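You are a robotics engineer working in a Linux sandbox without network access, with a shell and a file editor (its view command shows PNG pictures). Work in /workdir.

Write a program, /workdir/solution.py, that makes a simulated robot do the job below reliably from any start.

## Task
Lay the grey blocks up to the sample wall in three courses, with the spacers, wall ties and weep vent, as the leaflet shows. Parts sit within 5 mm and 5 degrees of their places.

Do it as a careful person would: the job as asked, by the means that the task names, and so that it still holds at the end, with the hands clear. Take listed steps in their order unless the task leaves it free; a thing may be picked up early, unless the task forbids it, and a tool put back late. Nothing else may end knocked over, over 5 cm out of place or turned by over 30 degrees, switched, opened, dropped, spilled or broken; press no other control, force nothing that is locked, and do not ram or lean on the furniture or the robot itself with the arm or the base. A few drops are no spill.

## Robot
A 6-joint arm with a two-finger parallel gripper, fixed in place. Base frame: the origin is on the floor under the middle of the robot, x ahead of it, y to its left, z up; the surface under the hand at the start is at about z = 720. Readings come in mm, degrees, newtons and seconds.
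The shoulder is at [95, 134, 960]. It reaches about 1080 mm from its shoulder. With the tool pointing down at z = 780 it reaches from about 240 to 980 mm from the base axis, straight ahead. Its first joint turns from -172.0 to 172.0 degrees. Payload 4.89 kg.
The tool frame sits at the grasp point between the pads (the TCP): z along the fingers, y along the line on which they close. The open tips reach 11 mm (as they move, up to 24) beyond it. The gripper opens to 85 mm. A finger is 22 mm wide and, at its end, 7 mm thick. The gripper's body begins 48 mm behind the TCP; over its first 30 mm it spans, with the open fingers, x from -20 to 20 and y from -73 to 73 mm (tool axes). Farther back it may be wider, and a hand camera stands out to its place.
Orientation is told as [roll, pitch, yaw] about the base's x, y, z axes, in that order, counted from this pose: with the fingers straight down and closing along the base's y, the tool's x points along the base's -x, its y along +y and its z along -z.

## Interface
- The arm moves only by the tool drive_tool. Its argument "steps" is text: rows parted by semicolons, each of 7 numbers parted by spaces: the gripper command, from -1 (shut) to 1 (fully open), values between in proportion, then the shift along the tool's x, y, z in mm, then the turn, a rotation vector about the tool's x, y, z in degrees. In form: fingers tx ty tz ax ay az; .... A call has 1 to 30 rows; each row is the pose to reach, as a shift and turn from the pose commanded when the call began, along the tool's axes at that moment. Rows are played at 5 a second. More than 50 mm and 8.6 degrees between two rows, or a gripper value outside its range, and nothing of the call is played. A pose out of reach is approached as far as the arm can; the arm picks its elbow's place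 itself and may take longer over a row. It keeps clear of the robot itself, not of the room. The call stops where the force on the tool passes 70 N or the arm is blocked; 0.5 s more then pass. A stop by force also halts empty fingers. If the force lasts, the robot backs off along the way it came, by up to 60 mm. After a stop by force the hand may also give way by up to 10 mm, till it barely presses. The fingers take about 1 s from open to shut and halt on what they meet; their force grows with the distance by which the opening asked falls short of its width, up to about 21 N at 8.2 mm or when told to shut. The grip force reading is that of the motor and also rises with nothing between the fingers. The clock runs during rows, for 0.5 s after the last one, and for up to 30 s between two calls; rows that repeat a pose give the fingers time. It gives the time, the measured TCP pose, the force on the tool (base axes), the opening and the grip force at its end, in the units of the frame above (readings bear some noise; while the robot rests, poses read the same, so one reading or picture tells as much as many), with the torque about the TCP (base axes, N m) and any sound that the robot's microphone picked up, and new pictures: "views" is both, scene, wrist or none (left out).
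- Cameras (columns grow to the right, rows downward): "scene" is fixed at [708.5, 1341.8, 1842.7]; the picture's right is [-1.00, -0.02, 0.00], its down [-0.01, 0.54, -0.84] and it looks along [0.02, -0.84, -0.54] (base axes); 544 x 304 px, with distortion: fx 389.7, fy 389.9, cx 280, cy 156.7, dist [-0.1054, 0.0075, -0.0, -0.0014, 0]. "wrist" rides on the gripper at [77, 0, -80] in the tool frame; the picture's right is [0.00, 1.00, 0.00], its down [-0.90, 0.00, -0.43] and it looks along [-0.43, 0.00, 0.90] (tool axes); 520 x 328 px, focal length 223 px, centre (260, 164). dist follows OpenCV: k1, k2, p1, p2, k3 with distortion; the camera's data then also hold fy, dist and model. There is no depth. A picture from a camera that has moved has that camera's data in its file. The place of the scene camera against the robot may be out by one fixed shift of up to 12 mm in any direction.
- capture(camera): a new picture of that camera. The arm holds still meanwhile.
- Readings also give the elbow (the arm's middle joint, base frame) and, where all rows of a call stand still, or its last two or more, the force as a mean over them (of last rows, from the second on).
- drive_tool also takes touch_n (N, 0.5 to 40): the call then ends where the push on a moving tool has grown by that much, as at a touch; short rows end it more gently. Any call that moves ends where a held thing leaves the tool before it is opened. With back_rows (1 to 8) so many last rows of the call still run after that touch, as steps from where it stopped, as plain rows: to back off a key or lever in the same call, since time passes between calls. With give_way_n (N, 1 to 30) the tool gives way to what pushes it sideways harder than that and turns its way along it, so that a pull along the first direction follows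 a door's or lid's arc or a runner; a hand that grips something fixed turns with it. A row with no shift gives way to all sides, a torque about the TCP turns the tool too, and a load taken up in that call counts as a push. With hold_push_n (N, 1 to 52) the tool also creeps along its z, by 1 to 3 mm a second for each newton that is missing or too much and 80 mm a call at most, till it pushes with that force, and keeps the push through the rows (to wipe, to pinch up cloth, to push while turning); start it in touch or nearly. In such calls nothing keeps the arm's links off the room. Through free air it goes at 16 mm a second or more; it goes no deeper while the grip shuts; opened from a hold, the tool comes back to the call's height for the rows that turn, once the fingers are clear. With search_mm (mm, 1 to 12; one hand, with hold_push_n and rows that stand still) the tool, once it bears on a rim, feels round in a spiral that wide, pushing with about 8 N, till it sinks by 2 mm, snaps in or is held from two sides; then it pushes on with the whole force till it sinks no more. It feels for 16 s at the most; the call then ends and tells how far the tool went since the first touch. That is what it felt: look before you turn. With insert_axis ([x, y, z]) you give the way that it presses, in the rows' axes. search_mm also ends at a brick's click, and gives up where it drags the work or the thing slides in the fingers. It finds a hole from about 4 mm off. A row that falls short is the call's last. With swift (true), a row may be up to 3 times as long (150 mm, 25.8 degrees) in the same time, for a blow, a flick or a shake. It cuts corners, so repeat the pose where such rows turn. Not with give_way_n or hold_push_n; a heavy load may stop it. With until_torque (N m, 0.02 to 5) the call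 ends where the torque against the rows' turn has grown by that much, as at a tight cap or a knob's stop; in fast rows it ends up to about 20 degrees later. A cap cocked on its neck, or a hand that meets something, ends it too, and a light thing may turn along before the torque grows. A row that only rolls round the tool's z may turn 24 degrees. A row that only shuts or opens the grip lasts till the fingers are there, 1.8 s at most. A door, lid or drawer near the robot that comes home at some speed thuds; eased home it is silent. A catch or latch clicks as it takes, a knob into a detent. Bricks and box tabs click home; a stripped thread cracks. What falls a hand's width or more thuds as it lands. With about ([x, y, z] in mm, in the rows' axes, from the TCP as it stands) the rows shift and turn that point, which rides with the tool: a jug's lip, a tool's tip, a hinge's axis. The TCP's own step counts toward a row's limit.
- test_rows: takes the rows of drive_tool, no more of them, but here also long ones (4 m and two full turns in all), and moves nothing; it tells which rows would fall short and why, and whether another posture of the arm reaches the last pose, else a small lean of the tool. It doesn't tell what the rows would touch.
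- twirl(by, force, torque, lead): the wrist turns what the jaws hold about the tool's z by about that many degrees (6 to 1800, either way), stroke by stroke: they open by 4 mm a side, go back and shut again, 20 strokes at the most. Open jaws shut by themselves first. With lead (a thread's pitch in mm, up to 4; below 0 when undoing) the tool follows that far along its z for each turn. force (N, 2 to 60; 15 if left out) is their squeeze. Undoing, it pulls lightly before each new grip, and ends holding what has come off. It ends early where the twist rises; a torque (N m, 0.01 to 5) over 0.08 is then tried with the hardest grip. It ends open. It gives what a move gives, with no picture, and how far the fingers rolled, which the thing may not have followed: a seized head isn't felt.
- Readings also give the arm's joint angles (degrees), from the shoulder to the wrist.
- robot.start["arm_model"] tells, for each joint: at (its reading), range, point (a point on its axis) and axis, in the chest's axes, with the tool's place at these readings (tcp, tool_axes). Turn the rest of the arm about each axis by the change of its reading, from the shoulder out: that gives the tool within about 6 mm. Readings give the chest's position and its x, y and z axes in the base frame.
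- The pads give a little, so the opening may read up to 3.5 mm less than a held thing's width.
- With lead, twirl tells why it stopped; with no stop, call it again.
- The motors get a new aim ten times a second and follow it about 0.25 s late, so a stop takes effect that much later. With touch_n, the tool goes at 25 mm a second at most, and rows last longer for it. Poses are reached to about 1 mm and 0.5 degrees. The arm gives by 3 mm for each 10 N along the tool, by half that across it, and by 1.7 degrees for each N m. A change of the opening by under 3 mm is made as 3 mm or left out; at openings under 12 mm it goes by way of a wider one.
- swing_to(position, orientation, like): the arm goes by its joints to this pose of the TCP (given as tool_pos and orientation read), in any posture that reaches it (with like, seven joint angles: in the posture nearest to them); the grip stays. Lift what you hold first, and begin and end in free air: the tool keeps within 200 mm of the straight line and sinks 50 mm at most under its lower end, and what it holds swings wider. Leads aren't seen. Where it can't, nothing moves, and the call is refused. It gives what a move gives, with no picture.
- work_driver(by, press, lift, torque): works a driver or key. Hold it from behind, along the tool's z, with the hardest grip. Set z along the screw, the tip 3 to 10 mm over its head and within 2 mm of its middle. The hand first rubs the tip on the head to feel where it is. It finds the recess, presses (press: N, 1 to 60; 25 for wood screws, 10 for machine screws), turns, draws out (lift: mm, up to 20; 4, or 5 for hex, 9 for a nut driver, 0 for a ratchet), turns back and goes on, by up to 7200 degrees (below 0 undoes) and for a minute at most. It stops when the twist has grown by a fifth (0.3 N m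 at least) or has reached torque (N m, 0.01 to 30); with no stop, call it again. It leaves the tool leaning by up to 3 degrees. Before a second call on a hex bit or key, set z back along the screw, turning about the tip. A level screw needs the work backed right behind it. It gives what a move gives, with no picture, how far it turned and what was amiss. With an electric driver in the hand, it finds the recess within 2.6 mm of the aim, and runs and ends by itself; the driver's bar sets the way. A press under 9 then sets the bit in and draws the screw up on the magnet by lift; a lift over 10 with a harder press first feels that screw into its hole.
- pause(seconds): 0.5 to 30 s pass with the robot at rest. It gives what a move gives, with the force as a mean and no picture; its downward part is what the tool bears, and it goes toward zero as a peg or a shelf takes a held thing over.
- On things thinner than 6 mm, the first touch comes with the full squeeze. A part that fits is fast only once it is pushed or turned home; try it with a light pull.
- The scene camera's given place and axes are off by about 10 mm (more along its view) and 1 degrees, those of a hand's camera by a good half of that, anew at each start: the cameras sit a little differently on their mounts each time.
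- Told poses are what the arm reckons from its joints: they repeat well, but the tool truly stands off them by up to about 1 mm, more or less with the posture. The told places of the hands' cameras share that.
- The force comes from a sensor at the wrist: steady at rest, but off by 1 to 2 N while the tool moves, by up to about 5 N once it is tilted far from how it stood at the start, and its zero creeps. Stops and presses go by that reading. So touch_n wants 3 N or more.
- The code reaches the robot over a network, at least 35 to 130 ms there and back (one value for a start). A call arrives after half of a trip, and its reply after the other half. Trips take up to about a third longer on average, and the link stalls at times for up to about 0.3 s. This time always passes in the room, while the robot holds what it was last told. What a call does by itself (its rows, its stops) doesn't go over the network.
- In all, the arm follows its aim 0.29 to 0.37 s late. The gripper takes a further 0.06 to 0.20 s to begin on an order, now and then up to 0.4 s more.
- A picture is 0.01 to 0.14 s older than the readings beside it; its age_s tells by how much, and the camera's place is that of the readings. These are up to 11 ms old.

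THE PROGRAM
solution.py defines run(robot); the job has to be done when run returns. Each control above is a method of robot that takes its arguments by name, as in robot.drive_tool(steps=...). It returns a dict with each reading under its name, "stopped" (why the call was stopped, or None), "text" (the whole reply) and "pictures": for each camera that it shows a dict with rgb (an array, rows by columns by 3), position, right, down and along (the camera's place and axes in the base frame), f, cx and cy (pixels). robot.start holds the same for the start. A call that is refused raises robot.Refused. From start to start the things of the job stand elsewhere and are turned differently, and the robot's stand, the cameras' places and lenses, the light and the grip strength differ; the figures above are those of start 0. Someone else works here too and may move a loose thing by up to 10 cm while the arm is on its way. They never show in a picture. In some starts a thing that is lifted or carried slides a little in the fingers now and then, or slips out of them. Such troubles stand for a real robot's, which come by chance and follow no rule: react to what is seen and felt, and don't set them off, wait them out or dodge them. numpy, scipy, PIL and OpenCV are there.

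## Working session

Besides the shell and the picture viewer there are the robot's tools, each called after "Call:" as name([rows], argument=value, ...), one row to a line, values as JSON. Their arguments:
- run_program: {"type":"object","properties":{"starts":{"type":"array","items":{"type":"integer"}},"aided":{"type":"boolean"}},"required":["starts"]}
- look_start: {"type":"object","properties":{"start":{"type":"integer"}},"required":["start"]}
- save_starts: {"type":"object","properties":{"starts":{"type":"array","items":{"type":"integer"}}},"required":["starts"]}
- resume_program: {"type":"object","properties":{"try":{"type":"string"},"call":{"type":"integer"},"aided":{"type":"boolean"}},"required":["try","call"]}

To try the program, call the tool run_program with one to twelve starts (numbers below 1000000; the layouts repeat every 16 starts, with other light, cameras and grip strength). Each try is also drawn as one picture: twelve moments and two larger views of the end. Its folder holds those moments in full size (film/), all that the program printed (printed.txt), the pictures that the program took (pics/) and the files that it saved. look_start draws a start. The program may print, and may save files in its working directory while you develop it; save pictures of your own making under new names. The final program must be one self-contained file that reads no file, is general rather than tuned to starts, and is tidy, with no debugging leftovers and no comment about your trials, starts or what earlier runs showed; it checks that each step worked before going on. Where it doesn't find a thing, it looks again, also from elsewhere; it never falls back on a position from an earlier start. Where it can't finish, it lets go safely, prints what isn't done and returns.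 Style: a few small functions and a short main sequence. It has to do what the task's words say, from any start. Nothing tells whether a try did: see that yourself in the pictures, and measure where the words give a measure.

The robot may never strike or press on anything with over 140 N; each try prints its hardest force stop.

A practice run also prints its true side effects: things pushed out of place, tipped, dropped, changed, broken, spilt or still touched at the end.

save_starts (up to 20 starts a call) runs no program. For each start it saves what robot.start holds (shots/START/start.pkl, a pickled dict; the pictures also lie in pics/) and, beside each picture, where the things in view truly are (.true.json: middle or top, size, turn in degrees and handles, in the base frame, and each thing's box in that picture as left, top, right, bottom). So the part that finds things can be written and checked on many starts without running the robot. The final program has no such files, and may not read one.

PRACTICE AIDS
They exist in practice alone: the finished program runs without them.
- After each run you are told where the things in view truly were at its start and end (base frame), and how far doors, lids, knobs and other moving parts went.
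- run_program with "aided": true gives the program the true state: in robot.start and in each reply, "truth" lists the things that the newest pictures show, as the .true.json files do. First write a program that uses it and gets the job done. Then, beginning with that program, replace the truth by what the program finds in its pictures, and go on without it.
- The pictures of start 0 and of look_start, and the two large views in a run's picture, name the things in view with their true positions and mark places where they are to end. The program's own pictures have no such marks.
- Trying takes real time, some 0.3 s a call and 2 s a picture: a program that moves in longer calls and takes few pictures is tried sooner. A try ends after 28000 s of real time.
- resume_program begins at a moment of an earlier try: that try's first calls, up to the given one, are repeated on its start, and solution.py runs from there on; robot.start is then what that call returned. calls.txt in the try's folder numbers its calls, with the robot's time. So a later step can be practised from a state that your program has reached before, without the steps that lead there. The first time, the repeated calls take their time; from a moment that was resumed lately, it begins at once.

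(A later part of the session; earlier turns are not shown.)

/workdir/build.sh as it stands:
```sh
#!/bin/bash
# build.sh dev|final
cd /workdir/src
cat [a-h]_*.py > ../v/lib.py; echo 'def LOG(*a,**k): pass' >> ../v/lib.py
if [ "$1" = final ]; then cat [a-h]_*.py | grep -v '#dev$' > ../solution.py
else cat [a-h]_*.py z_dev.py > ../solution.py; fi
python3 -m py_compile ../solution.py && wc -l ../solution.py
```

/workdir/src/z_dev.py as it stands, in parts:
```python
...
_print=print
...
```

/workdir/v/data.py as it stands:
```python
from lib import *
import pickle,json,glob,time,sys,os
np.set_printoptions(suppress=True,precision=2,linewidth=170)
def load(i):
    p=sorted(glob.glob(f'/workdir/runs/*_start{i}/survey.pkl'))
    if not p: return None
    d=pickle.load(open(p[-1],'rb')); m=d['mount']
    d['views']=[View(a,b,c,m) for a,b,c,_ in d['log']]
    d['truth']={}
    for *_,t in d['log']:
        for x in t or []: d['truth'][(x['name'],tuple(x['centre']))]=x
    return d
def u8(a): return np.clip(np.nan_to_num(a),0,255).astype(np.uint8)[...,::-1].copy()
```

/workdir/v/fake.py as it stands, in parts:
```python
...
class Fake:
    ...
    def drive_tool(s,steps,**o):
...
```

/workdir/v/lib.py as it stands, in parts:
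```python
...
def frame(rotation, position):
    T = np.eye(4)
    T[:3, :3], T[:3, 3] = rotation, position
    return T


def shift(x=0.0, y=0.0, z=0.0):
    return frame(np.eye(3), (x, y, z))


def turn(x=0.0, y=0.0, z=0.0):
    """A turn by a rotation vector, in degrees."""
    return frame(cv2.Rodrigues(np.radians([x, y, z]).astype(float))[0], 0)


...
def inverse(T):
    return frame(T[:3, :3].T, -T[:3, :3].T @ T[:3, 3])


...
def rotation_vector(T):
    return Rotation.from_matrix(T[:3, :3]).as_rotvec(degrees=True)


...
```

Call:
run_program(starts=[32,34,36,37,38,40,42,44], aided=true)

```text
start 32: the program ran to its end; ended at 847 s after 520 calls; force stops 0; side effects: none; picture: runs/018_start32/film.png
truly, at the start (base frame, mm): slim block middle [863.0, 157.0, 748.0], turned -138.0 degrees; slim block middle [344.0, -306.0, 748.0], turned -131.0 degrees; joint spacer middle [760.0, -39.0, 739.0], turned -144.0 degrees; joint spacer middle [726.0, 66.0, 739.0], turned -127.0 degrees; joint spacer middle [638.0, -1.0, 739.0], turned -152.0 degrees; joint spacer middle [661.0, -106.0, 739.0], turned -27.0 degrees; slim half block middle [358.0, -473.0, 748.0], turned -145.0 degrees; slim block middle [919.0, 70.0, 748.0], turned -131.0 degrees; slim half block middle [631.0, -660.0, 748.0], turned -52.0 degrees; joint spacer middle [557.0, -119.0, 739.0], turned 19.0 degrees; joint spacer middle [492.0, -289.0, 739.0], turned -48.0 degrees; joint spacer middle [444.0, -202.0, 739.0], turned -43.0 degrees; joint spacer middle [582.0, -229.0, 739.0], turned -107.0 degrees; slim block middle [984.0, -15.0, 748.0], turned -131.0 degrees; slim block middle [1089.0, -139.0, 748.0], turned -135.0 degrees; wall tie middle [539.0, -739.0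, 723.0], turned -74.0 degrees
truly, at the end (base frame, mm): slim block middle [723.0, -162.0, 890.0], turned -135.0 degrees; slim block middle [579.0, -306.0, 890.0], turned -135.0 degrees; slim half block middle [758.0, -126.0, 823.0], turned -135.0 degrees; slim block middle [651.0, -233.0, 823.0], turned -135.0 degrees; slim half block middle [542.0, -342.0, 823.0], turned 45.0 degrees; joint spacer middle [614.0, -269.0, 857.0], turned -42.0 degrees; slim block middle [722.0, -162.0, 756.0], turned -135.0 degrees; slim block middle [580.0, -305.0, 756.0], turned -135.0 degrees; wall tie middle [608.0, -335.0, 773.0], turned -136.0 degrees; wall tie middle [680.0, -263.0, 840.0], turned -135.0 degrees; leaflet middle [895.0, -469.0, 973.0], turned -137.0 degrees

start 34: the program ran to its end; ended at 925 s after 508 calls; force stops 0; side effects: none; picture: runs/018_start34/film.png
truly, at the start (base frame, mm): slim block middle [767.0, 103.0, 748.0], turned -126.0 degrees; slim block middle [188.0, -487.0, 748.0], turned -132.0 degrees; joint spacer middle [764.0, -86.0, 739.0], turned 118.0 degrees; joint spacer middle [596.0, -211.0, 739.0], turned 53.0 degrees; joint spacer middle [654.0, -88.0, 739.0], turned -129.0 degrees; joint spacer middle [353.0, -285.0, 739.0], turned -178.0 degrees; slim half block middle [326.0, -533.0, 748.0], turned -117.0 degrees; slim block middle [867.0, 18.0, 748.0], turned -133.0 degrees; slim half block middle [238.0, -629.0, 748.0], turned -106.0 degrees; joint spacer middle [468.0, -154.0, 739.0], turned 5.0 degrees; joint spacer middle [494.0, -314.0, 739.0], turned -14.0 degrees; joint spacer middle [286.0, -356.0, 739.0], turned -147.0 degrees; joint spacer middle [403.0, -357.0, 739.0], turned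 -51.0 degrees; slim block middle [922.0, -64.0, 748.0], turned -135.0 degrees; slim block middle [1007.0, -184.0, 748.0], turned -134.0 degrees; wall tie middle [459.0, -475.0, 733.0], turned 159.0 degrees
truly, at the end (base frame, mm): slim block middle [767.0, 103.0, 748.0], turned -126.0 degrees; slim block middle [509.0, -375.0, 756.0], turned -135.0 degrees; joint spacer middle [764.0, -86.0, 739.0], turned 118.0 degrees; joint spacer middle [416.0, -226.0, 739.0], turned 8.0 degrees; joint spacer middle [654.0, -88.0, 739.0], turned -129.0 degrees; joint spacer middle [353.0, -285.0, 739.0], turned -178.0 degrees; slim half block middle [326.0, -533.0, 748.0], turned -117.0 degrees; slim block middle [867.0, 18.0, 748.0], turned -133.0 degrees; slim half block middle [238.0, -629.0, 748.0], turned -106.0 degrees; joint spacer middle [468.0, -154.0, 739.0], turned 5.0 degrees; joint spacer middle [566.0, -162.0, 739.0], turned 31.0 degrees; joint spacer middle [286.0, -356.0, 739.0], turned -147.0 degrees; joint spacer middle [403.0, -357.0, 739.0], turned -51.0 degrees; slim block middle [652.0, -233.0, 756.0], turned -135.0 degrees; slim block middle [1007.0, -184.0, 748.0], turned -134.0 degrees; wall tie middle [570.0, -73.0, 723.0], turned 135.0 degrees
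stopped: the vent could not be laid; not laid: vent, spacer, spacer, spacer, spacer, tie, tie, block, half block, half block, spacer, spacer, spacer, spacer, tie, block, block

start 36: the program ran to its end; ended at 1090 s after 638 calls; force stops 0; side effects: none; picture: runs/018_start36/film.png
truly, at the start (base frame, mm): slim block middle [887.0, 159.0, 748.0], turned 42.0 degrees; slim block middle [281.0, -462.0, 748.0], turned -131.0 degrees; joint spacer middle [735.0, -49.0, 739.0], turned 63.0 degrees; joint spacer middle [958.0, -183.0, 739.0], turned 165.0 degrees; joint spacer middle [435.0, -339.0, 739.0], turned 55.0 degrees; joint spacer middle [660.0, -149.0, 739.0], turned 144.0 degrees; slim half block middle [416.0, -482.0, 748.0], turned -140.0 degrees; slim block middle [895.0, 27.0, 748.0], turned 44.0 degrees; slim half block middle [330.0, -561.0, 748.0], turned 171.0 degrees; joint spacer middle [530.0, -192.0, 739.0], turned -168.0 degrees; joint spacer middle [551.0, -320.0, 739.0], turned 130.0 degrees; joint spacer middle [482.0, -409.0, 739.0], turned -150.0 degrees; joint spacer middle [602.0, -512.0, 739.0], turned 22.0 degrees; slim block middle [958.0, -30.0, 748.0], turned -131.0 degrees; slim block middle [1106.0, -176.0, 748.0], turned -138.0 degrees; wall tie middle [505.0, -589.0, 740.0], turned -135.0 degrees
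truly, at the end (base frame, mm): slim block middle [688.0, -266.0, 823.0], turned 44.0 degrees; slim block middle [758.0, -196.0, 890.0], turned -134.0 degrees; joint spacer middle [578.0, -376.0, 857.0], turned 111.0 degrees; slim half block middle [579.0, -376.0, 823.0], turned -135.0 degrees; slim block middle [615.0, -341.0, 756.0], turned 45.0 degrees; slim half block middle [795.0, -160.0, 823.0], turned -135.0 degrees; joint spacer middle [652.0, -300.0, 857.0], turned 22.0 degrees; slim block middle [759.0, -197.0, 756.0], turned -135.0 degrees; slim block middle [1106.0, -176.0, 748.0], turned -138.0 degrees; wall tie middle [715.0, -298.0, 840.0], turned -136.0 degrees
stopped: the block could not be laid; not laid: block

start 37: the program ran to its end; ended at 822 s after 447 calls; force stops 0; side effects: none; picture: runs/018_start37/film.png
truly, at the start (base frame, mm): slim block middle [805.0, 64.0, 748.0], turned 46.0 degrees; slim block middle [243.0, -528.0, 748.0], turned -145.0 degrees; joint spacer middle [691.0, -89.0, 739.0], turned 133.0 degrees; joint spacer middle [513.0, -224.0, 739.0], turned 17.0 degrees; joint spacer middle [746.0, -151.0, 739.0], turned 37.0 degrees; joint spacer middle [461.0, -423.0, 739.0], turned -108.0 degrees; slim half block middle [357.0, -557.0, 748.0], turned -119.0 degrees; slim block middle [867.0, -33.0, 748.0], turned -132.0 degrees; slim half block middle [239.0, -683.0, 748.0], turned -48.0 degrees; joint spacer middle [605.0, -276.0, 739.0], turned -90.0 degrees; joint spacer middle [363.0, -389.0, 739.0], turned 112.0 degrees; joint spacer middle [422.0, -305.0, 739.0], turned -163.0 degrees; joint spacer middle [478.0, -527.0, 739.0], turned 152.0 degrees; slim block middle [915.0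, -114.0, 748.0], turned -128.0 degrees; slim block middle [998.0, -286.0, 748.0], turned 7.0 degrees; wall tie middle [434.0, -660.0, 740.0], turned -135.0 degrees
truly, at the end (base frame, mm): slim block middle [686.0, -267.0, 890.0], turned 45.0 degrees; slim block middle [544.0, -412.0, 756.0], turned -135.0 degrees; slim half block middle [508.0, -447.0, 823.0], turned -135.0 degrees; slim block middle [616.0, -340.0, 823.0], turned -135.0 degrees; slim half block middle [723.0, -231.0, 823.0], turned 45.0 degrees; joint spacer middle [507.0, -447.0, 857.0], turned 112.0 degrees; slim block middle [687.0, -267.0, 756.0], turned -135.0 degrees; slim block middle [544.0, -411.0, 890.0], turned 45.0 degrees; wall tie middle [716.0, -296.0, 773.0], turned -135.0 degrees; wall tie middle [573.0, -441.0, 773.0], turned -135.0 degrees; wall tie middle [644.0, -368.0, 840.0], turned -135.0 degrees; leaflet middle [854.0, -593.0, 973.0], turned -136.0 degrees

start 38: the program ran to its end; ended at 739 s after 421 calls; force stops 0; side effects: none; picture: runs/018_start38/film.png
truly, at the start (base frame, mm): slim block middle [460.0, 541.0, 748.0], turned -89.0 degrees; slim block middle [433.0, -214.0, 748.0], turned -90.0 degrees; joint spacer middle [380.0, 184.0, 739.0], turned 113.0 degrees; joint spacer middle [488.0, 371.0, 739.0], turned 63.0 degrees; joint spacer middle [689.0, 447.0, 739.0], turned 124.0 degrees; joint spacer middle [486.0, 253.0, 739.0], turned -138.0 degrees; slim half block middle [456.0, -52.0, 748.0], turned -86.0 degrees; slim block middle [532.0, 588.0, 748.0], turned -90.0 degrees; slim half block middle [555.0, -258.0, 748.0], turned -32.0 degrees; joint spacer middle [496.0, 128.0, 739.0], turned -176.0 degrees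; joint spacer middle [514.0, 42.0, 739.0], turned 88.0 degrees; joint spacer middle [412.0, 76.0, 739.0], turned -95.0 degrees; joint spacer middle [791.0, -53.0, 739.0], turned -21.0 degrees; slim block middle [643.0, 609.0, 748.0], turned 99.0 degrees; slim block middle [881.0, 541.0, 748.0], turned 177.0 degrees; wall tie middle [704.0, -194.0, 740.0], turned -174.0 degrees
truly, at the end (base frame, mm): slim block middle [575.0, 94.0, 890.0], turned -90.0 degrees; slim block middle [575.0, 196.0, 823.0], turned -90.0 degrees; joint spacer middle [575.0, 145.0, 857.0], turned 79.0 degrees; slim half block middle [575.0, 350.0, 823.0], turned -90.0 degrees; slim block middle [575.0, 296.0, 890.0], turned -90.0 degrees; slim half block middle [575.0, 43.0, 823.0], turned -90.0 degrees; joint spacer middle [574.0, 43.0, 857.0], turned -19.0 degrees; slim block middle [575.0, 94.0, 756.0], turned 90.0 degrees; slim block middle [575.0, 297.0, 756.0], turned 90.0 degrees; wall tie middle [615.0, 93.0, 773.0], turned -90.0 degrees; wall tie middle [618.0, 195.0, 840.0], turned -90.0 degrees; leaflet middle [935.0, 187.0, 973.0], turned -89.0 degrees

start 40: the program ran to its end; ended at 789 s after 438 calls; force stops 0; side effects: none; picture: runs/018_start40/film.png
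truly, at the start (base frame, mm): slim block middle [857.0, 184.0, 748.0], turned -141.0 degrees; slim block middle [279.0, -351.0, 748.0], turned 46.0 degrees; joint spacer middle [734.0, -79.0, 739.0], turned -162.0 degrees; joint spacer middle [543.0, -116.0, 739.0], turned -71.0 degrees; joint spacer middle [462.0, -177.0, 739.0], turned -59.0 degrees; joint spacer middle [843.0, -12.0, 739.0], turned 101.0 degrees; slim half block middle [403.0, -369.0, 748.0], turned -130.0 degrees; slim block middle [693.0, 48.0, 748.0], turned 44.0 degrees; slim half block middle [329.0, -486.0, 748.0], turned -117.0 degrees; joint spacer middle [587.0, -48.0, 739.0], turned 139.0 degrees; joint spacer middle [564.0, -208.0, 739.0], turned -152.0 degrees; joint spacer middle [506.0, -288.0, 739.0], turned 156.0 degrees; joint spacer middle [674.0, -519.0, 739.0], turned 144.0 degrees; slim block middle [1004.0, 44.0, 748.0], turned 18.0 degrees; slim block middle [1067.0, -129.0, 748.0], turned -140.0 degrees; wall tie middle [505.0, -519.0, 740.0], turned -135.0 degrees
truly, at the end (base frame, mm): slim block middle [758.0, -126.0, 890.0], turned -135.0 degrees; slim block middle [614.0, -270.0, 890.0], turned 45.0 degrees; joint spacer middle [650.0, -235.0, 857.0], turned -162.0 degrees; slim half block middle [794.0, -90.0, 823.0], turned -135.0 degrees; slim block middle [686.0, -198.0, 823.0], turned 45.0 degrees; slim half block middle [578.0, -307.0, 823.0], turned -135.0 degrees; joint spacer middle [577.0, -307.0, 857.0], turned 145.0 degrees; slim block middle [758.0, -126.0, 756.0], turned 45.0 degrees; slim block middle [614.0, -270.0, 756.0], turned -135.0 degrees; wall tie middle [643.0, -300.0, 773.0], turned -135.0 degrees; wall tie middle [715.0, -227.0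, 840.0], turned -135.0 degrees; leaflet middle [935.0, -438.0, 973.0], turned -137.0 degrees

start 42: the program ran to its end; ended at 1313 s after 689 calls; force stops 0; side effects: none; picture: runs/018_start42/film.png
truly, at the start (base frame, mm): slim block middle [601.0, 81.0, 748.0], turned -124.0 degrees; slim block middle [12.0, -528.0, 748.0], turned -139.0 degrees; joint spacer middle [508.0, -56.0, 739.0], turned -133.0 degrees; joint spacer middle [622.0, -226.0, 739.0], turned -31.0 degrees; joint spacer middle [569.0, -152.0, 739.0], turned -158.0 degrees; joint spacer middle [150.0, -404.0, 739.0], turned 139.0 degrees; slim half block middle [163.0, -563.0, 748.0], turned -155.0 degrees; slim block middle [676.0, -16.0, 748.0], turned -132.0 degrees; slim half block middle [58.0, -636.0, 748.0], turned 91.0 degrees; joint spacer middle [386.0, -235.0, 739.0], turned 136.0 degrees; joint spacer middle [308.0, -324.0, 739.0], turned 45.0 degrees; joint spacer middle [214.0, -463.0, 739.0], turned 142.0 degrees; joint spacer middle [397.0, -769.0, 739.0], turned -61.0 degrees; slim block middle [760.0, -87.0, 748.0], turned -136.0 degrees; slim block middle [788.0, -203.0, 748.0], turned 59.0 degrees; wall tie middle [313.0, -516.0, 726.0], turned 122.0 degrees
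truly, at the end (base frame, mm): slim block middle [601.0, 81.0, 748.0], turned -124.0 degrees; slim block middle [12.0, -528.0, 748.0], turned -139.0 degrees; joint spacer middle [438.0, -304.0, 857.0], turned -176.0 degrees; joint spacer middle [294.0, -449.0, 857.0], turned -78.0 degrees; joint spacer middle [510.0, -232.0, 857.0], turned -176.0 degrees; slim half block middle [293.0, -450.0, 823.0], turned -135.0 degrees; slim block middle [403.0, -340.0, 823.0], turned -135.0 degrees; slim half block middle [512.0, -232.0, 823.0], turned -135.0 degrees; joint spacer middle [366.0, -376.0, 857.0], turned -59.0 degrees; slim block middle [331.0, -412.0, 756.0], turned -135.0 degrees; slim block middle [475.0, -267.0, 756.0], turned 45.0 degrees; wall tie middle [360.0, -441.0, 773.0], turned -135.0 degrees; wall tie middle [504.0, -298.0, 773.0], turned -135.0 degrees; wall tie middle [151.0, -837.0, 738.0], turned 14.0 degrees; weep vent middle [404.0, -343.0, 760.0], turned -135.0 degrees; leaflet middle [651.0, -585.0, 973.0], turned -136.0 degrees
stopped: the tie could not be laid; not laid: tie, block, block

start 44: the program ran to its end; ended at 784 s after 451 calls; force stops 0; side effects: none; picture: runs/018_start44/film.png
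truly, at the start (base frame, mm): slim block middle [733.0, -34.0, 748.0], turned -136.0 degrees; slim block middle [160.0, -569.0, 748.0], turned 52.0 degrees; joint spacer middle [599.0, -118.0, 739.0], turned 68.0 degrees; joint spacer middle [690.0, -229.0, 739.0], turned 139.0 degrees; joint spacer middle [785.0, -328.0, 739.0], turned 98.0 degrees; joint spacer middle [395.0, -272.0, 739.0], turned -54.0 degrees; slim half block middle [280.0, -625.0, 748.0], turned -38.0 degrees; slim block middle [785.0, -113.0, 748.0], turned -126.0 degrees; slim half block middle [185.0, -715.0, 748.0], turned 82.0 degrees; joint spacer middle [433.0, -379.0, 739.0], turned 110.0 degrees; joint spacer middle [551.0, -297.0, 739.0], turned -156.0 degrees; joint spacer middle [251.0, -407.0, 739.0], turned -162.0 degrees; joint spacer middle [321.0, -484.0, 739.0], turned -88.0 degrees; slim block middle [877.0, -196.0, 748.0], turned 26.0 degrees; slim block middle [1023.0, -332.0, 748.0], turned 47.0 degrees; wall tie middle [496.0, -784.0, 723.0], turned 147.0 degrees
truly, at the end (base frame, mm): slim block middle [544.0, -411.0, 823.0], turned -135.0 degrees; slim block middle [473.0, -483.0, 756.0], turned 45.0 degrees; joint spacer middle [508.0, -446.0, 857.0], turned 22.0 degrees; slim half block middle [652.0, -302.0, 823.0], turned 45.0 degrees; slim block middle [617.0, -339.0, 756.0], turned -135.0 degrees; slim half block middle [436.0, -518.0, 823.0], turned 45.0 degrees; joint spacer middle [580.0, -374.0, 857.0], turned 111.0 degrees; joint spacer middle [436.0, -519.0, 857.0], turned -89.0 degrees; slim block middle [616.0, -338.0, 890.0], turned 45.0 degrees; slim block middle [473.0, -481.0, 890.0], turned 45.0 degrees; wall tie middle [575.0, -440.0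, 840.0], turned -134.0 degrees; wall tie middle [502.0, -511.0, 773.0], turned -135.0 degrees; wall tie middle [646.0, -368.0, 773.0], turned -135.0 degrees; leaflet middle [803.0, -650.0, 973.0], turned -136.0 degrees
```

```bash
cd /workdir && python3 v/lg.py 018 12 | cut -c1-150 | head -190
```

```text
== 018_start32 [519 t845] c
   [38] survey 
   [38 t56] plan set aside spacer [ 45. -52.   0.] cost 7.6 open 76 tilt 0 to [ 450. -170.    0.]
   40 confirm spacer q0.01 at 46.3 -49.7 0.0 | 0.0 0.0 135.0 d 0.7 -2.5 0.0 0.0 0.0 0.0
   looking again: the spacer is not where it was
   [60] survey 
   [77 t140] plan slide block [-377.  243.    0.] cost 15.1 open 85 tilt 25 to [-360.  190.    0.]
   87 confirm block q0.57 at -361.4 195.0 0.0 | 0.0 0.0 -25.5 d -3.4 3.9 0.0 0.0 0.0 -0.1
   [122 t216] down stoppe[ 0.7  0.3 -6.4]
   [202 t346] plan lay tie [248.  23.  31.] cost 14.3 open 63 tilt 21 to [-102.   95.   68.]
   [225 t390] plan lay tie [394. 302.  31.] cost 14.7 open 63 tilt 21 to [102.  95.  68.]
   [259 t442] plan slide half block [316. 287.   0.] cost 13.8 open 73 tilt 20 to [330. 250.   0.]
   [379 t644] plan lay tie [247.  97.  31.] cost 23.9 open 14 tilt 21 to [  0.  95. 134.]
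   389 held tie q0.42 at -0.5 95.6 192.5 | -3.9 -2.2 91.7 d 0.8 1.0 5.5 -3.7 -2.0 1.5
   [392 t668] down stoppe[ -1.9   6.6 -33.6]
   396 held tie q0.5 at 0.4 93.7 177.7 | -3.3 -1.4 90.9 d -0.9 -0.5 -1.5 -3.2 -1.8 0.8
   [399 t675] down stoppe[ -3.    3.6 -32.8]
   [406 t683] down stoppe[ -2.5   0.5 -12.7]
   [413 t690] down stoppe[ -4.3   0.5 -26.1]
   [420 t696] down stoppe[ -8.9  -0.2 -31.1]
   [427 t703] down stoppe[ -8.3  -0.9 -29.9]
   looking again: the tie does not go into its place
   436 held tie q0.41 at 39.5 -169.2 104.7 | 0.1 -18.2 -0.0 d -1.1 0.3 3.6 -0.0 -2.6 -0.1
   [462] survey
   min q {'spacer': 0.01, 'block': 0.46, 'vent': 0.45, 'tie': 0.34, 'half block': 0.5}
== 018_start34 stopped: the
   [38] survey 
   [44 t89] plan set aside tie [255.  57.  31.] cost 5.2 open 63 tilt 2 to [-108. -170.   32.]
   [59 t122] plan set aside spacer [-76. -54.   0.] cost 6.2 open 76 tilt 0 to [  60. -170.    0.]
   [74 t154] plan set aside spacer [ 68. -54.   0.] cost 6.5 open 76 tilt 0 to [ -90. -110.    0.]
   [102 t210] down stoppe[  0.1  -1.5 -15.2]
   104 held block q0.21 at -111.1 0.5 21.7 | 0.3 12.9 0.2 d -9.4 -0.3 -1.2 0.0 12.9 0.1
   106 held block q0.26 at -112.7 -0.3 31.4 | -0.2 13.8 0.1 d -11.8 -0.0 -2.5 -0.1 14.1 0.0
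   [109 t218] down stoppe[  1.    0.1 -14.8]
   111 held block q0.22 at -117.3 0.2 29.4 | 0.0 22.0 -0.3 d -16.6 0.2 6.6 -0.1 22.0 -0.3
   113 held block q0.22 at -111.0 0.0 29.1 | -0.3 12.3 -0.3 d -8.1 -0.1 -1.3 -0.2 12.0 -0.2
   [116 t226] down stoppe[ -0.5  -0.1 -14.8]
   118 held block q0.26 at -96.5 0.2 10.7 | -0.1 -2.0 0.5 d 3.6 0.1 -12.1 -0.2 -1.9 0.5
   120 held block q0.23 at -115.9 -0.1 34.9 | -0.5 20.4 -0.4 d -15.9 0.0 4.6 -0.1 20.6 -0.3
   [123 t235] down stoppe[  0.3   0.3 -14.8]
   125 held block q0.23 at -112.0 -0.5 21.5 | 0.2 12.4 0.1 d -8.6 -0.3 -1.3 0.0 12.5 -0.0
   127 held block q0.43 at -102.5 -0.9 14.6 | -0.6 0.5 -0.1 d -0.2 -0.5 -15.1 -0.5 0.2 -0.2
   [171 t310] down stoppe[ -0.4   0.1 -55.1]
   [178 t317] down stoppe[  0.1   0.2 -54.1]
   [185 t324] down stoppe[  0.8  -0.2 -53.5]
   [192 t331] down stoppe[  1.   -0.  -52.1]
   [199 t338] down stoppe[  1.5   0.2 -54.9]
   [206 t344] down stoppe[  1.5  -0.7 -55.3]
   looking again: the vent does not go into its place
   [241] survey
   [247 t420] is_laid vent q0.30 at 0.4 5.7 1.6 | -0.2 0.2 89.7 d -0.3 -0.4 -6.4 -0.2 0.2 -0.3 ERR [-99.7   5.3  -2.9] yaw -0.3 
   looking again: no vent is to be seen
   [267] survey
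   [273 t472] is_laid vent q0.28 at -1.3 4.3 1.6 | 0.9 0.3 89.2 d -1.7 1.3 -6.4 0.9 0.3 -0.8 ERR [100.7   3.4  -2.8] yaw -0.8 ti
   looking again: no vent is to be seen
   [293] survey
   stopped: the vent could not be laid; not laid: vent, spacer, spacer, spacer, spacer, tie, tie, block, half block, half block,
   min q {'tie': 0.43, 'spacer': 0.26, 'block': 0.21, 'vent': 0.42}
== 018_start36 stopped: the
   [38] survey 
   52 held block q0.4 at -100.9 0.6 7.3 | -0.0 -0.1 0.1 d 0.8 0.2 -0.5 0.0 -0.3 -0.1
   [91 t155] down stopped[-0.4  0.  -6.1]
   254 held half block q0.57 at 151.5 1.1 103.0 | -0.1 -0.6 179.7 d 0.7 -0.1 -5.2 0.1 -0.5 0.1
   323 held spacer q0.39 at 151.0 0.6 150.9 | -0.7 -0.8 90.4 d 0.5 0.6 -3.1 -0.7 -0.6 0.2
   looking again: stopped in row 18: the held thing left the tool; the commanded pose is now the measured one
   348 held tie q0.04 at 77.4 98.9 265.6 | -1.3 -0.2 84.1 d -4.3 -0.0 0.6 -0.8 -0.8 0.2
   350 held tie q0.03 at 43.2 -170.2 101.0 | 0.3 -18.2 1.1 d 1.2 -0.2 -1.7 0.8 -2.8 0.8
   [353 t607] down stoppe[-3.  -2.3 -6.9]
   [376] survey
   382 confirm tie q0.48 at 43.6 -173.2 18.9 | 92.5 -0.3 -1.1 d -0.2 -2.3 -1.6 8.6 -0.5 -0.7
   [382 t656] plan lay tie [  44. -173.   19.] cost 21.7 open 31 tilt 47 to [  0.  95. 134.]
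   388 confirm tie q0.33 at 43.6 -173.2 19.1 | 92.5 -1.0 -1.1 d -1.6 1.0 0.0 0.0 -0.0 1.1
   looking again: the block cannot be taken where it lies
   [437] survey
   looking again: the block cannot be taken where it lies
   [457] survey
   looking again: the block cannot be taken where it lies
   [477] survey
   stopped: the block could not be laid; not laid: block
   min q {'block': 0.4, 'vent': 0.46, 'spacer': 0.27, 'tie': 0.03, 'half block': 0.51}
== 018_start37 [446 t820] c
   [38] survey 
   [38 t60] plan set aside spacer [-37. -52.   0.] cost 8.0 open 76 tilt 0 to [-120. -170.    0.]
   [53 t98] plan set aside spacer [168. -50.   0.] cost 8.3 open 76 tilt 0 to [ -90. -110.    0.]
   [87 t162] plan slide block [-308.  233.    0.] cost 16.3 open 85 tilt 30 to [-330.  190.    0.]
   [94 t179] shut 68.4 of 72
   98 confirm block q0.64 at -321.7 203.9 0.0 | 0.0 0.0 138.6 d 1.9 -16.1 0.0 0.0 0.0 -3.9
   [98 t186] plan slide block [-322.  204.    0.] cost 9.5 open 75 tilt 10 to [-330.  190.    0.]
   [145 t273] down stoppe[ 0.5 -0.7 -6.1]
   147 held vent q0.4 at 0.5 5.9 14.1 | 0.3 -0.4 89.7 d -0.1 0.1 -0.1 0.3 -0.0 -0.3
   150 confirm vent q0.39 at 1.2 4.3 8.6 | 0.0 0.0 91.4 d -1.7 -1.2 0.6 0.0 0.0 1.4
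   235 held tie q0.3 at -101.8 95.0 120.6 | 0.3 -0.6 89.7 d 0.5 0.2 -0.1 0.3 -0.5 -0.0
   258 held tie q0.31 at 101.2 95.2 122.2 | 0.2 -0.2 90.2 d -0.0 0.3 -0.3 0.0 -0.1 -0.0
   min q {'spacer': 0.27, 'block': 0.42, 'vent': 0.39, 'tie': 0.3, 'half block': 0.47}
== 018_start38 [420 t737] c
   [38] survey 
   60 confirm block q0.37 at -413.3 68.4 0.0 | 0.0 0.0 9.1 d 0.3 0.1 0.0 0.0 0.0 0.1
   64 held block q0.4 at 101.8 0.3 67.8 | -0.1 0.1 0.5 d 0.1 0.2 -0.4 -0.0 -0.1 0.5
   [195 t355] plan lay tie [442. 134.  36.] cost 17.1 open 21 tilt 1 to [102.  95.  68.]
   209 held tie q0.41 at 101.3 93.6 65.4 | 0.2 2.6 90.2 d -0.8 0.1 -3.1 0.1 2.6 0.2
   217 confirm block q0.4 at 409.8 -140.8 0.0 | 0.0 0.0 0.6 d 0.4 0.0 0.0 0.0 0.0 0.1
   [315 t561] plan lay spacer [247. 217.   0.] cost 15.3 open 76 tilt 44 to [152.   0. 118.]
   looking again: the tie cannot be taken where it lies
   [353] survey
   368 held tie q0.33 at -0.2 93.7 185.4 | 0.2 3.2 90.0 d -1.5 0.0 -1.5 -0.2 3.1 0.0
   [376 t665] plan slide block [-393.  -44.    0.] cost 4.8 open 82 tilt 0 to [-390.  -20.    0.]
   395 held block q0.4 at -102.1 -0.7 174.0 | 0.0 0.4 0.2 d -0.3 0.1 -0.2 0.0 0.2 0.3
   400 held block q0.38 at -100.6 0.1 141.7 | -0.2 -0.2 0.3 d 0.7 0.2 -0.1 -0.1 -0.3 0.1
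   408 confirm block q0.37 at -345.9 -114.9 0.0 | 0.0 0.0 0.8 d 0.1 0.3 0.0 0.0 0.0 0.3
   min q {'block': 0.37, 'vent': 0.42, 'spacer': 0.27, 'tie': 0.33, 'half block': 0.46}
== 018_start40 [437 t786] c
   [38] survey 
   [38 t61] plan set aside spacer [-118.  -50.    0.] cost 8.3 open 76 tilt 0 to [360. 250.   0.]
   [72 t139] plan slide block [-318.  221.    0.] cost 13.6 open 85 tilt 25 to [-360.  160.    0.]
   82 confirm block q0.56 at -353.2 170.1 0.0 | 0.0 0.0 153.2 d -0.9 -12.1 0.0 0.0 0.0 2.8
   [82 t160] plan slide block [-353.  170.    0.] cost 7.6 open 85 tilt 10 to [-360.  160.    0.]
   93 confirm block q0.49 at -356.3 163.9 0.0 | 0.0 0.0 152.2 d -1.5 -5.2 0.0 0.0 0.0 -1.0
   [93 t181] plan slide block [-356.  164.    0.] cost 7.6 open 85 tilt 10 to [-360.  160.    0.]
   104 confirm block q0.56 at -356.8 162.5 0.0 | 0.0 0.0 151.4 d -1.6 -3.7 0.0 0.0 0.0 -0.8
   [140 t273] down stoppe[-0.5 -0.6 -6.3]
   142 held vent q0.37 at 1.0 6.1 14.9 | -0.2 -0.1 90.2 d -0.4 -0.1 0.6 0.0 -0.2 0.2
   [362 t657] plan lay spacer [235. 219.   0.] cost 20.9 open 76 tilt 44 to [152.   0. 118.]
   372 held spacer q0.35 at 146.4 3.0 150.8 | -0.1 -0.7 134.9 d 6.9 1.8 -0.8 -0.0 -0.4 -0.2
   min q {'spacer': 0.27, 'block': 0.41, 'vent': 0.37, 'tie': 0.36, 'half block': 0.44}
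== 018_start42 stopped: the
   [38] survey 
   [44 t83] plan set aside tie [237.  50.  30.] cost 11.8 open 63 tilt 6 to [-108. -140.   32.]
   53 held tie q0.39 at -107.2 -140.3 100.2 | 0.1 -20.7 0.1 d 0.6 0.2 -1.7 0.1 -5.0 0.2
   [82 t149] shut 0.0 of 56
   looking again: the block is not in the fingers
   [102] survey
   [108 t205] shut 0.0 of 56
   looking again: the block is not in the fingers
   [128] survey
   [163 t317] down stoppe[-0.3 -0.5 -6. ]
   177 held spacer q0.24 at -151.3 -0.3 84.9 | 0.0 0.1 -180.0 d -1.2 0.6 0.3 0.1 0.1 -0.0
   252 held tie q0.28 at -101.0 95.2 120.1 | -1.0 -0.6 90.1 d -0.4 -0.6 0.3 -0.9 -0.4 0.1
   266 confirm tie q0.57 at -110.6 -141.5 31.7 | -0.2 -15.3 -0.8 d -0.9 -0.4 -10.7 -0.5 5.3 -0.5
   275 held tie q0.32 at 102.8 93.8 120.6 | -2.3 0.9 89.9 d -1.0 -0.7 -0.1 -2.3 0.7 0.1
   288 confirm block q0.39 at -421.9 -35.6 0.0 | 0.0 0.0 2.5 d 0.2 0.0 0.0 0.0 0.0 -0.0
   292 held block q0.43 at 0.1 -0.5 103.6 | -0.3 -0.2 0.2 d -0.2 0.1 -5.2 0.0 -0.1 0.2
   309 held half block q0.46 at -149.4 -2.4 107.1 | 0.2 0.3 -179.9 d -3.3 0.2 -0.6 0.1 0.3 0.2
   326 held half block q0.52 at 150.7 -0.5 103.6 | -0.6 -1.0 -179.7 d 1.9 -0.4 -4.5 -0.3 -1.1 0.3
   373 confirm spacer q0.22 at 307.1 299.6 0.0 | 0.0 0.0 134.9 d 0.5 0.6 0.0 0.0 0.0 0.0
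   377 held spacer q0.24 at 52.6 -1.3 151.7 | 0.3 0.9 135.4 d -1.0 -0.5 0.0 0.7 0.8 0.4
   looking again: no tie is to be seen
   [422] survey
   [428 t780] is_laid tie q-0.01 at -0.7 93.4 134.1 | 0.0 -0.0 90.1 d -1.3 0.7 -0.1 0.0 -0.0 0.1 ERR [ 0.  39.3 16.1] yaw 0.1 ti
   looking again: no tie is to be seen
   [448] survey
   [454 t834] is_laid tie q-0.01 at -0.2 93.6 134.4 | 0.0 0.0 89.8 d -1.1 0.2 0.2 0.0 0.0 -0.2 ERR [ 0.2 39.5 16.4] yaw -0.2 til
   looking again: no tie is to be seen
   stopped: the tie could not be laid; not laid: tie, block, block
   min q {'tie': 0.28, 'block': 0.39, 'vent': 0.44, 'spacer': 0.22, 'half block': 0.43}
== 018_start44 [450 t782] c
   [38] survey 
   [38 t59] plan set aside spacer [-228.  113.    0.] cost 11.4 open 76 tilt 22 to [ 120. -170.    0.]
   [53 t98] plan slide block [-394.  284.    0.] cost 13.2 open 85 tilt 25 to [-360.  250.    0.]
   63 confirm block q0.62 at -359.9 253.6 -0.0 | 0.0 0.0 -21.6 d -1.3 3.3 -0.0 0.0 0.0 1.6
   [63 t119] plan slide block [-360.  254.   -0.] cost 7.6 open 85 tilt 10 to [-360.  250.    0.]
   214 held tie q0.33 at -101.0 93.7 120.0 | -0.6 1.4 89.9 d 0.3 -0.1 -0.8 -0.6 1.6 0.0
   237 held tie q0.32 at 102.1 94.9 121.0 | -0.3 -0.6 90.2 d 0.0 -0.1 0.7 -0.2 -0.7 -0.0
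   looking again: the tie cannot be taken where it lies
   [385] survey
   [391 t682] plan lay tie [347. 239.  30.] cost 14.5 open 63 tilt 14 to [ -0.  95. 134.]
   435 held block q0.37 at 101.0 0.9 179.1 | -0.0 -9.7 -179.7 d 1.0 -0.5 1.2 0.1 -10.2 0.2
   [438 t770] down stoppe[  1.7  -0.3 -10.2]
   440 held block q0.48 at 100.7 0.0 148.4 | -0.2 5.4 -179.8 d -0.2 -0.1 -3.1 -0.2 6.4 0.2
   min q {'spacer': 0.28, 'block': 0.37, 'vent': 0.44, 'tie': 0.32, 'half block': 0.44}
```

```bash
cd /workdir && grep -E "survey|^\[(7[0-9]|8[0-9]|10[0-9]) " runs/018_start42/log.txt | sed 's/spacer([^)]*),\? \?//g' | cut -c1-210 | head -22; cd v; python3 ev.py 018_start42 1 2 None 78 81 104 107
```

```text
[38 t58] survey block(-437,-157), block(-422,-36), block(-431,74), block(-369,176), block(410,-144), half block(454,-34), half block(328,-12), tie(425,151), tie(237,49,t9), vent(290,99)
[71 t136] down stopped in row 3: the force on the tool changed by as much a [-0.1 -0.6  0. ]
[73 t137] held block q0.46 at -101.4 -0.5 8.0 | -0.1 -0.3 -0.3 d 0.1 -0.0 0.1 -0.2 -0.2 -0.1 ERR [ 1.7 -0.5 -0.2] yaw -0.2 tilt 0
[76 t140] confirm block q0.52 at -102.1 0.0 8.3 | 0.0 0.0 -0.4 d -0.5 0.0 0.3 0.0 0.0 -0.4 ERR [ 1.1 -0.   1.1] yaw -0.3 tilt 0
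[76 t140] plan lay block [ 410. -144.    0.] cost 0.2 open 82 tilt 0 to [102.   0.   8.]
[78 t145] confirm block q0.48 at 409.8 -143.5 0.0 | 0.0 0.0 175.7 d 0.3 -0.2 0.0 0.0 0.0 -0.2 ERR [ 1.2 -0.1  0.8] yaw -0.3 tilt 0
[81 t147] confirm block q0.46 at 409.8 -143.5 0.0 | 0.0 0.0 175.7 d 0.0 -0.0 0.0 0.0 0.0 0.0 ERR [ 1.2 -0.1  0.8] yaw -0.3 tilt 0
[82 t149] shut 0.0 of 56
[102 t181] survey block(-422,-36), block(-437,-157), block(-431,74), block(410,-144), half block(454,-35), half block(328,-12), tie(-110,-142,t14), tie(425,151), vent(290,100)
[102 t181] plan lay block [ 410. -144.    0.] cost 0.2 open 82 tilt 0 to [102.   0.   8.]
[104 t200] confirm block q0.50 at 409.3 -143.2 0.0 | 0.0 0.0 175.8 d 0.8 -0.6 0.0 0.0 0.0 0.1 ERR [0.7 0.2 0.8] yaw -0.2 tilt 0
[107 t203] confirm block q0.50 at 409.2 -143.2 0.0 | 0.0 0.0 175.7 d 0.1 0.0 0.0 0.0 0.0 -0.0 ERR [0.6 0.2 0.8] yaw -0.2 tilt 0
[108 t205] shut 0.0 of 56
[128 t235] survey block(-422,-36), block(410,-144), block(-437,-157), block(-431,74), half block(328,-12), half block(453,-35), tie(-113,-141,t20), tie(425,151), vent(290,100)
[422 t757] survey block(-437,-157), block(410,-144)
[448 t809] survey block(-438,-157), block(410,-144)
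[474 t862] survey block(-437,-157), block(410,-144)
[500 t914] survey block(-437,-157), block(410,-144)
[526 t967] survey block(-437,-157), block(410,-144)
[552 t1019] survey block(-437,-157), block(410,-144)
[578 t1072] survey block(-437,-157), block(410,-144)
[604 t1124] survey block(-437,-157), block(410,-144)
```

View /workdir/v/a.png

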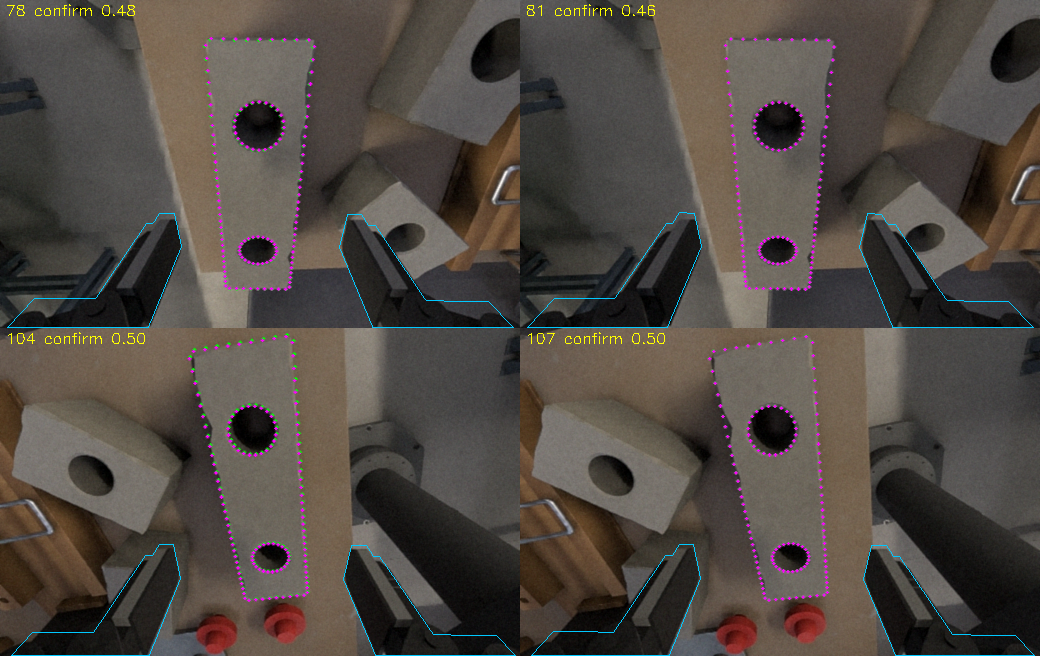

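```bash
cd /workdir && sed -n 79,86p runs/018_start42/calls.txt; sed -n 105,111p runs/018_start42/calls.txt; grep -A3 -E "^\[128 " runs/018_start42/log.txt | cut -c1-120 | tail -3;  grep -E "plan lay block \[ 410" -A4 runs/018_start42/log.txt | tail -5 | cut -c1-150; ls runs/018_start42/pics | head -3
```

```text
79 145.7 s drive_tool
80 146.7 s drive_tool
81 146.9 s capture
82 149.4 s drive_tool
83 156.2 s drive_tool
84 156.3 s capture
85 158.9 s drive_tool
86 159.0 s capture
105 201.8 s drive_tool
106 202.7 s drive_tool
107 202.8 s capture
108 205.2 s drive_tool
109 210.2 s drive_tool
110 210.3 s capture
111 212.5 s drive_tool
[130 t257] confirm block q0.54 at -431.1 74.6 0.0 | 0.0 0.0 -0.7 d -0.1 0.7 0.0 0.0 0.0 0.1 ERR [ 0.8 -0.   0.8] yaw 0.4
[133 t261] confirm block q0.49 at -431.4 74.6 0.0 | 0.0 0.0 -0.7 d -0.3 -0.1 0.0 0.0 0.0 0.0 ERR [ 0.5 -0.1  0.8] yaw 0.
[134 t264] shut 56.1 of 56
[102 t181] plan lay block [ 410. -144.    0.] cost 0.2 open 82 tilt 0 to [102.   0.   8.]
[104 t200] confirm block q0.50 at 409.3 -143.2 0.0 | 0.0 0.0 175.8 d 0.8 -0.6 0.0 0.0 0.0 0.1 ERR [0.7 0.2 0.8] yaw -0.2 tilt 0
[107 t203] confirm block q0.50 at 409.2 -143.2 0.0 | 0.0 0.0 175.7 d 0.1 0.0 0.0 0.0 0.0 -0.0 ERR [0.6 0.2 0.8] yaw -0.2 tilt 0
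[108 t205] shut 0.0 of 56
looking again: the block is not in the fingers
000_scene.json
000_scene.png
000_wrist.json
```

```bash
cd /workdir && cat > v/body.py <<'E'
def body(site):
    arm=site.arm; r=site.robot
    _print(arm.reply['text'][:700])
    for s in ("0.9 0 0 25 0 0 0; 0.9 0 0 50 0 0 0; 0.9 0 0 70 0 0 0","0.9 0 0 5 0 0 0","0.9 0 0 -25 0 0 0"):
        t=r.test_rows(steps=s); _print(t.keys(),t['text'])
    t=r.drive_tool(steps="0.9 0 0 12 0 0 0; 0.9 0 0 37 0 0 0; 0.9 0 0 50 0 0 0"); _print(t['text'][:900],t['stopped'])
    _print({k:v for k,v in t.items() if k not in ('text','pictures','truth')})
E
python3 v/mkresume.py 018_start42 78 v/body.py
```

```text
1391 ../solution.py
78 confirm 17 1
```

Call:
resume_program(try="018_start42", call=78, aided=true)

```text
start 42: the program ran to its end; ended at 147 s after 6 calls; force stops 0; side effects: none; picture: runs/019_start42/film.png
truly, at the start (base frame, mm): slim block middle [601.0, 81.0, 748.0], turned -124.0 degrees; slim block middle [12.0, -528.0, 748.0], turned -139.0 degrees; joint spacer middle [508.0, -56.0, 739.0], turned -133.0 degrees; joint spacer middle [622.0, -226.0, 739.0], turned -31.0 degrees; joint spacer middle [569.0, -152.0, 739.0], turned -158.0 degrees; joint spacer middle [150.0, -404.0, 739.0], turned 139.0 degrees; slim half block middle [163.0, -563.0, 748.0], turned -155.0 degrees; slim block middle [676.0, -16.0, 748.0], turned -132.0 degrees; slim half block middle [58.0, -636.0, 748.0], turned 91.0 degrees; joint spacer middle [386.0, -235.0, 739.0], turned 136.0 degrees; joint spacer middle [308.0, -324.0, 739.0], turned 45.0 degrees; joint spacer middle [214.0, -463.0, 739.0], turned 142.0 degrees; joint spacer middle [397.0, -769.0, 739.0], turned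 -61.0 degrees; slim block middle [760.0, -87.0, 748.0], turned -136.0 degrees; slim block middle [788.0, -203.0, 748.0], turned 59.0 degrees; wall tie middle [313.0, -516.0, 726.0], turned 122.0 degrees
truly, at the end (base frame, mm): slim block middle [601.0, 81.0, 748.0], turned -124.0 degrees; slim block middle [12.0, -528.0, 748.0], turned -139.0 degrees; joint spacer middle [508.0, -56.0, 739.0], turned -133.0 degrees; joint spacer middle [622.0, -226.0, 739.0], turned -31.0 degrees; joint spacer middle [569.0, -152.0, 739.0], turned -158.0 degrees; joint spacer middle [150.0, -404.0, 739.0], turned 139.0 degrees; slim half block middle [163.0, -563.0, 748.0], turned -155.0 degrees; slim block middle [676.0, -16.0, 748.0], turned -132.0 degrees; slim half block middle [58.0, -636.0, 748.0], turned 91.0 degrees; joint spacer middle [386.0, -235.0, 739.0], turned 136.0 degrees; joint spacer middle [214.0, -463.0, 739.0], turned 142.0 degrees; joint spacer middle [397.0, -769.0, 739.0], turned -61.0 degrees; slim block middle [760.0, -87.0, 748.0], turned -136.0 degrees; slim block middle [475.0, -267.0, 756.0], turned 45.0 degrees; wall tie middle [415.0, -128.0, 723.0], turned 135.0 degrees; wall tie middle [172.0, -710.0, 740.0], turned -135.0 degrees
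time_s: 145.8
tool_pos: [20.3, -523.6, 831.8]
orientation: [-0.2, 0.1, -138.8]
ft_force: [0.4, 0.2, 0.0]
mean force: [0.29, 0.17, 0.08]
torque: [-0.02, 0.07, 0.0]
opening: 82.8
grip_force: 0.1
joint angles: [-109.1, 19.4, 0.0, 117.6, 136.8, 90.1, 29.7]
elbow: [20.0, -136.1, 1361.0]
chest position: [0.0, 0.1, 959.8]
chest axes: [[1.0, 0.0, 0.0], [0.0, 1.0, 0.0], [0.0, 0.0, 1.0]]
dict_keys(['stopped', 'text', 'would fall short', 'truth', 'pictures']) would fall short: row 1, 2, 3 (row 1: the arm would meet the robot's body; short by 24.0 mm and 0.0 degrees; another posture of the arm reaches the last pose)
dict_keys(['stopped', 'text', 'would fall short', 'truth', 'pictures']) would fall short: row 1 (row 1: the arm would meet the robot's body; short by 4.0 mm and 0.0 degrees; no clear posture reaches the last pose from here; it does with the tool turned by [11.0, 10.0, 0.0] degrees about the base axes)
dict_keys(['stopped', 'text', 'every row is in reach', 'truth', 'pictures']) every row is in reach
time_s: 147.2
tool_pos: [20.3, -523.6, 831.8]
orientation: [-0.2, 0.1, -138.8]
ft_force: [0.2, 0.1, 0.3]
torque: [-0.02, 0.03, 0.0]
opening: 82.8
grip_force: 0.0
joint angles: [-109.1, 19.4, 0.0, 117.6, 136.8, 90.1, 29.7]
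elbow: [20.0, -136.1, 1361.0]
out of reach, approached as far as the arm can: row 1 (row 1: the arm would meet the robot's body; short by 12.0 mm and 0.0 degrees)
joints allow a turn about the tool's z of: [140.0, -200.0]
chest position: [0.0, 0.1, 959.8]
chest axes: [[1.0, 0.0, 0.0], [0.0, 1.0, 0.0], [0.0, 0.0, 1.0]] None
{'stopped': None, 'time_s': 147.2, 'tool_pos': [20.3, -523.6, 831.8], 'orientation': [-0.2, 0.1, -138.8], 'ft_force': [0.2, 0.1, 0.3], 'torque': [-0.02, 0.03, 0.0], 'opening': 82.8, 'grip_force': 0.0, 'joint angles': [-109.1, 19.4, 0.0, 117.6, 136.8, 90.1, 29.7], 'elbow': [20.0, -136.1, 1361.0], 'out of reach, approached as far as the arm can': "row 1 (row 1: the arm would meet the robot's body; short by 12.0 mm and 0.0 degrees)", "joints allow a turn about the tool's z of": [140.0, -200.0], 'chest position': [0.0, 0.1, 959.8], 'chest axes': [[1.0, 0.0, 0.0], [0.0, 1.0, 0.0], [0.0, 0.0, 1.0]]}
```

```bash
cd /workdir && cat > v/body.py <<'E'
def body(site):
    import re
    arm=site.arm; r=site.robot; here=arm.tool
    def row(T):
        S=inverse(here)@T; return ' '.join(f'{v:.2f}' for v in (0.9,*S[:3,3],*rotation_vector(S)))
    for yaw in (0,90,170,-90):
        _print('yaw',yaw)
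        for y in (-300,-400,-520,-640,-760):
            out=[]
            for x in (-100,-40,20,80,140,200):
                R=(turn(z=yaw)@here)[:3,:3]
                t=r.test_rows(steps='; '.join(map(row,[shift(z=200)@here,frame(R,(x,y,1030)),frame(R,(x,y,730))])))['text']
                m=re.search(r'row (\d): (.*?); short by ([\d.]+)',t)
                out.append(f"{m[1]}:{m[2][-6:]}:{730+float(m[3]):.0f}" if m else 'ok')
            _print(y,out)
E
python3 v/mkresume.py 018_start42 78 v/body.py
```

```text
1391 ../solution.py
78 confirm 17 1
```

Call:
resume_program(try="018_start42", call=78)

```text
start 42: the program ran to its end; ended at 158 s after 122 calls; force stops 0; side effects: none; picture: runs/020_start42/film.png
truly, at the start (base frame, mm): slim block middle [601.0, 81.0, 748.0], turned -124.0 degrees; slim block middle [12.0, -528.0, 748.0], turned -139.0 degrees; joint spacer middle [508.0, -56.0, 739.0], turned -133.0 degrees; joint spacer middle [622.0, -226.0, 739.0], turned -31.0 degrees; joint spacer middle [569.0, -152.0, 739.0], turned -158.0 degrees; joint spacer middle [150.0, -404.0, 739.0], turned 139.0 degrees; slim half block middle [163.0, -563.0, 748.0], turned -155.0 degrees; slim block middle [676.0, -16.0, 748.0], turned -132.0 degrees; slim half block middle [58.0, -636.0, 748.0], turned 91.0 degrees; joint spacer middle [386.0, -235.0, 739.0], turned 136.0 degrees; joint spacer middle [308.0, -324.0, 739.0], turned 45.0 degrees; joint spacer middle [214.0, -463.0, 739.0], turned 142.0 degrees; joint spacer middle [397.0, -769.0, 739.0], turned -61.0 degrees; slim block middle [760.0, -87.0, 748.0], turned -136.0 degrees; slim block middle [788.0, -203.0, 748.0], turned 59.0 degrees; wall tie middle [313.0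, -516.0, 726.0], turned 122.0 degrees
truly, at the end (base frame, mm): slim block middle [601.0, 81.0, 748.0], turned -124.0 degrees; slim block middle [12.0, -528.0, 748.0], turned -139.0 degrees; joint spacer middle [508.0, -56.0, 739.0], turned -133.0 degrees; joint spacer middle [622.0, -226.0, 739.0], turned -31.0 degrees; joint spacer middle [569.0, -152.0, 739.0], turned -158.0 degrees; joint spacer middle [150.0, -404.0, 739.0], turned 139.0 degrees; slim half block middle [163.0, -563.0, 748.0], turned -155.0 degrees; slim block middle [676.0, -16.0, 748.0], turned -132.0 degrees; slim half block middle [58.0, -636.0, 748.0], turned 91.0 degrees; joint spacer middle [386.0, -235.0, 739.0], turned 136.0 degrees; joint spacer middle [214.0, -463.0, 739.0], turned 142.0 degrees; joint spacer middle [397.0, -769.0, 739.0], turned -61.0 degrees; slim block middle [760.0, -87.0, 748.0], turned -136.0 degrees; slim block middle [475.0, -267.0, 756.0], turned 45.0 degrees; wall tie middle [415.0, -128.0, 723.0], turned 135.0 degrees; wall tie middle [172.0, -710.0, 740.0], turned -135.0 degrees
yaw 0
-300 ['2:s body:923', '2:s body:895', '2:s body:884', '2:s body:876', 'ok', 'ok']
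-400 ['2:s body:851', '2:s body:805', '2:s body:783', '2:s body:750', 'ok', 'ok']
-520 ['2:s body:800', '2:s body:740', '3:s body:830', 'ok', 'ok', 'ok']
-640 ['2:s body:812', '2:s body:775', 'ok', 'ok', 'ok', 'ok']
-760 ['2:s body:908', 'ok', 'ok', 'ok', 'ok', 'ok']
yaw 90
-300 ['2:s body:922', '2:s body:895', '2:s body:883', '2:s body:876', 'ok', 'ok']
-400 ['2:s body:850', '2:s body:803', '2:s body:783', '2:s body:750', 'ok', 'ok']
-520 ['2:s body:799', '2:s body:740', '3:s body:829', 'ok', 'ok', 'ok']
-640 ['2:s body:812', '2:s body:773', 'ok', 'ok', 'ok', 'ok']
-760 ['2:s body:908', 'ok', 'ok', 'ok', 'ok', 'ok']
yaw 170
-300 ['2:s body:922', '2:s body:895', '2:s body:883', '2:s body:877', 'ok', 'ok']
-400 ['2:s body:851', '2:s body:804', '2:s body:784', '2:s body:753', 'ok', 'ok']
-520 ['2:s body:799', '2:s body:740', '3:s body:830', 'ok', 'ok', 'ok']
-640 ['2:s body:811', '2:s body:773', 'ok', 'ok', 'ok', 'ok']
-760 ['2:s body:907', 'ok', 'ok', 'ok', 'ok', 'ok']
yaw -90
-300 ['2:s body:923', '2:s body:895', '2:s body:883', '2:s body:876', 'ok', 'ok']
-400 ['2:s body:852', '2:s body:805', '2:s body:783', '2:s body:753', 'ok', 'ok']
-520 ['2:s body:800', '2:s body:741', '3:s body:833', 'ok', 'ok', 'ok']
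-640 ['2:s body:812', '2:s body:775', 'ok', 'ok', 'ok', 'ok']
-760 ['2:s body:909', 'ok', 'ok', 'ok', 'ok', 'ok']
```

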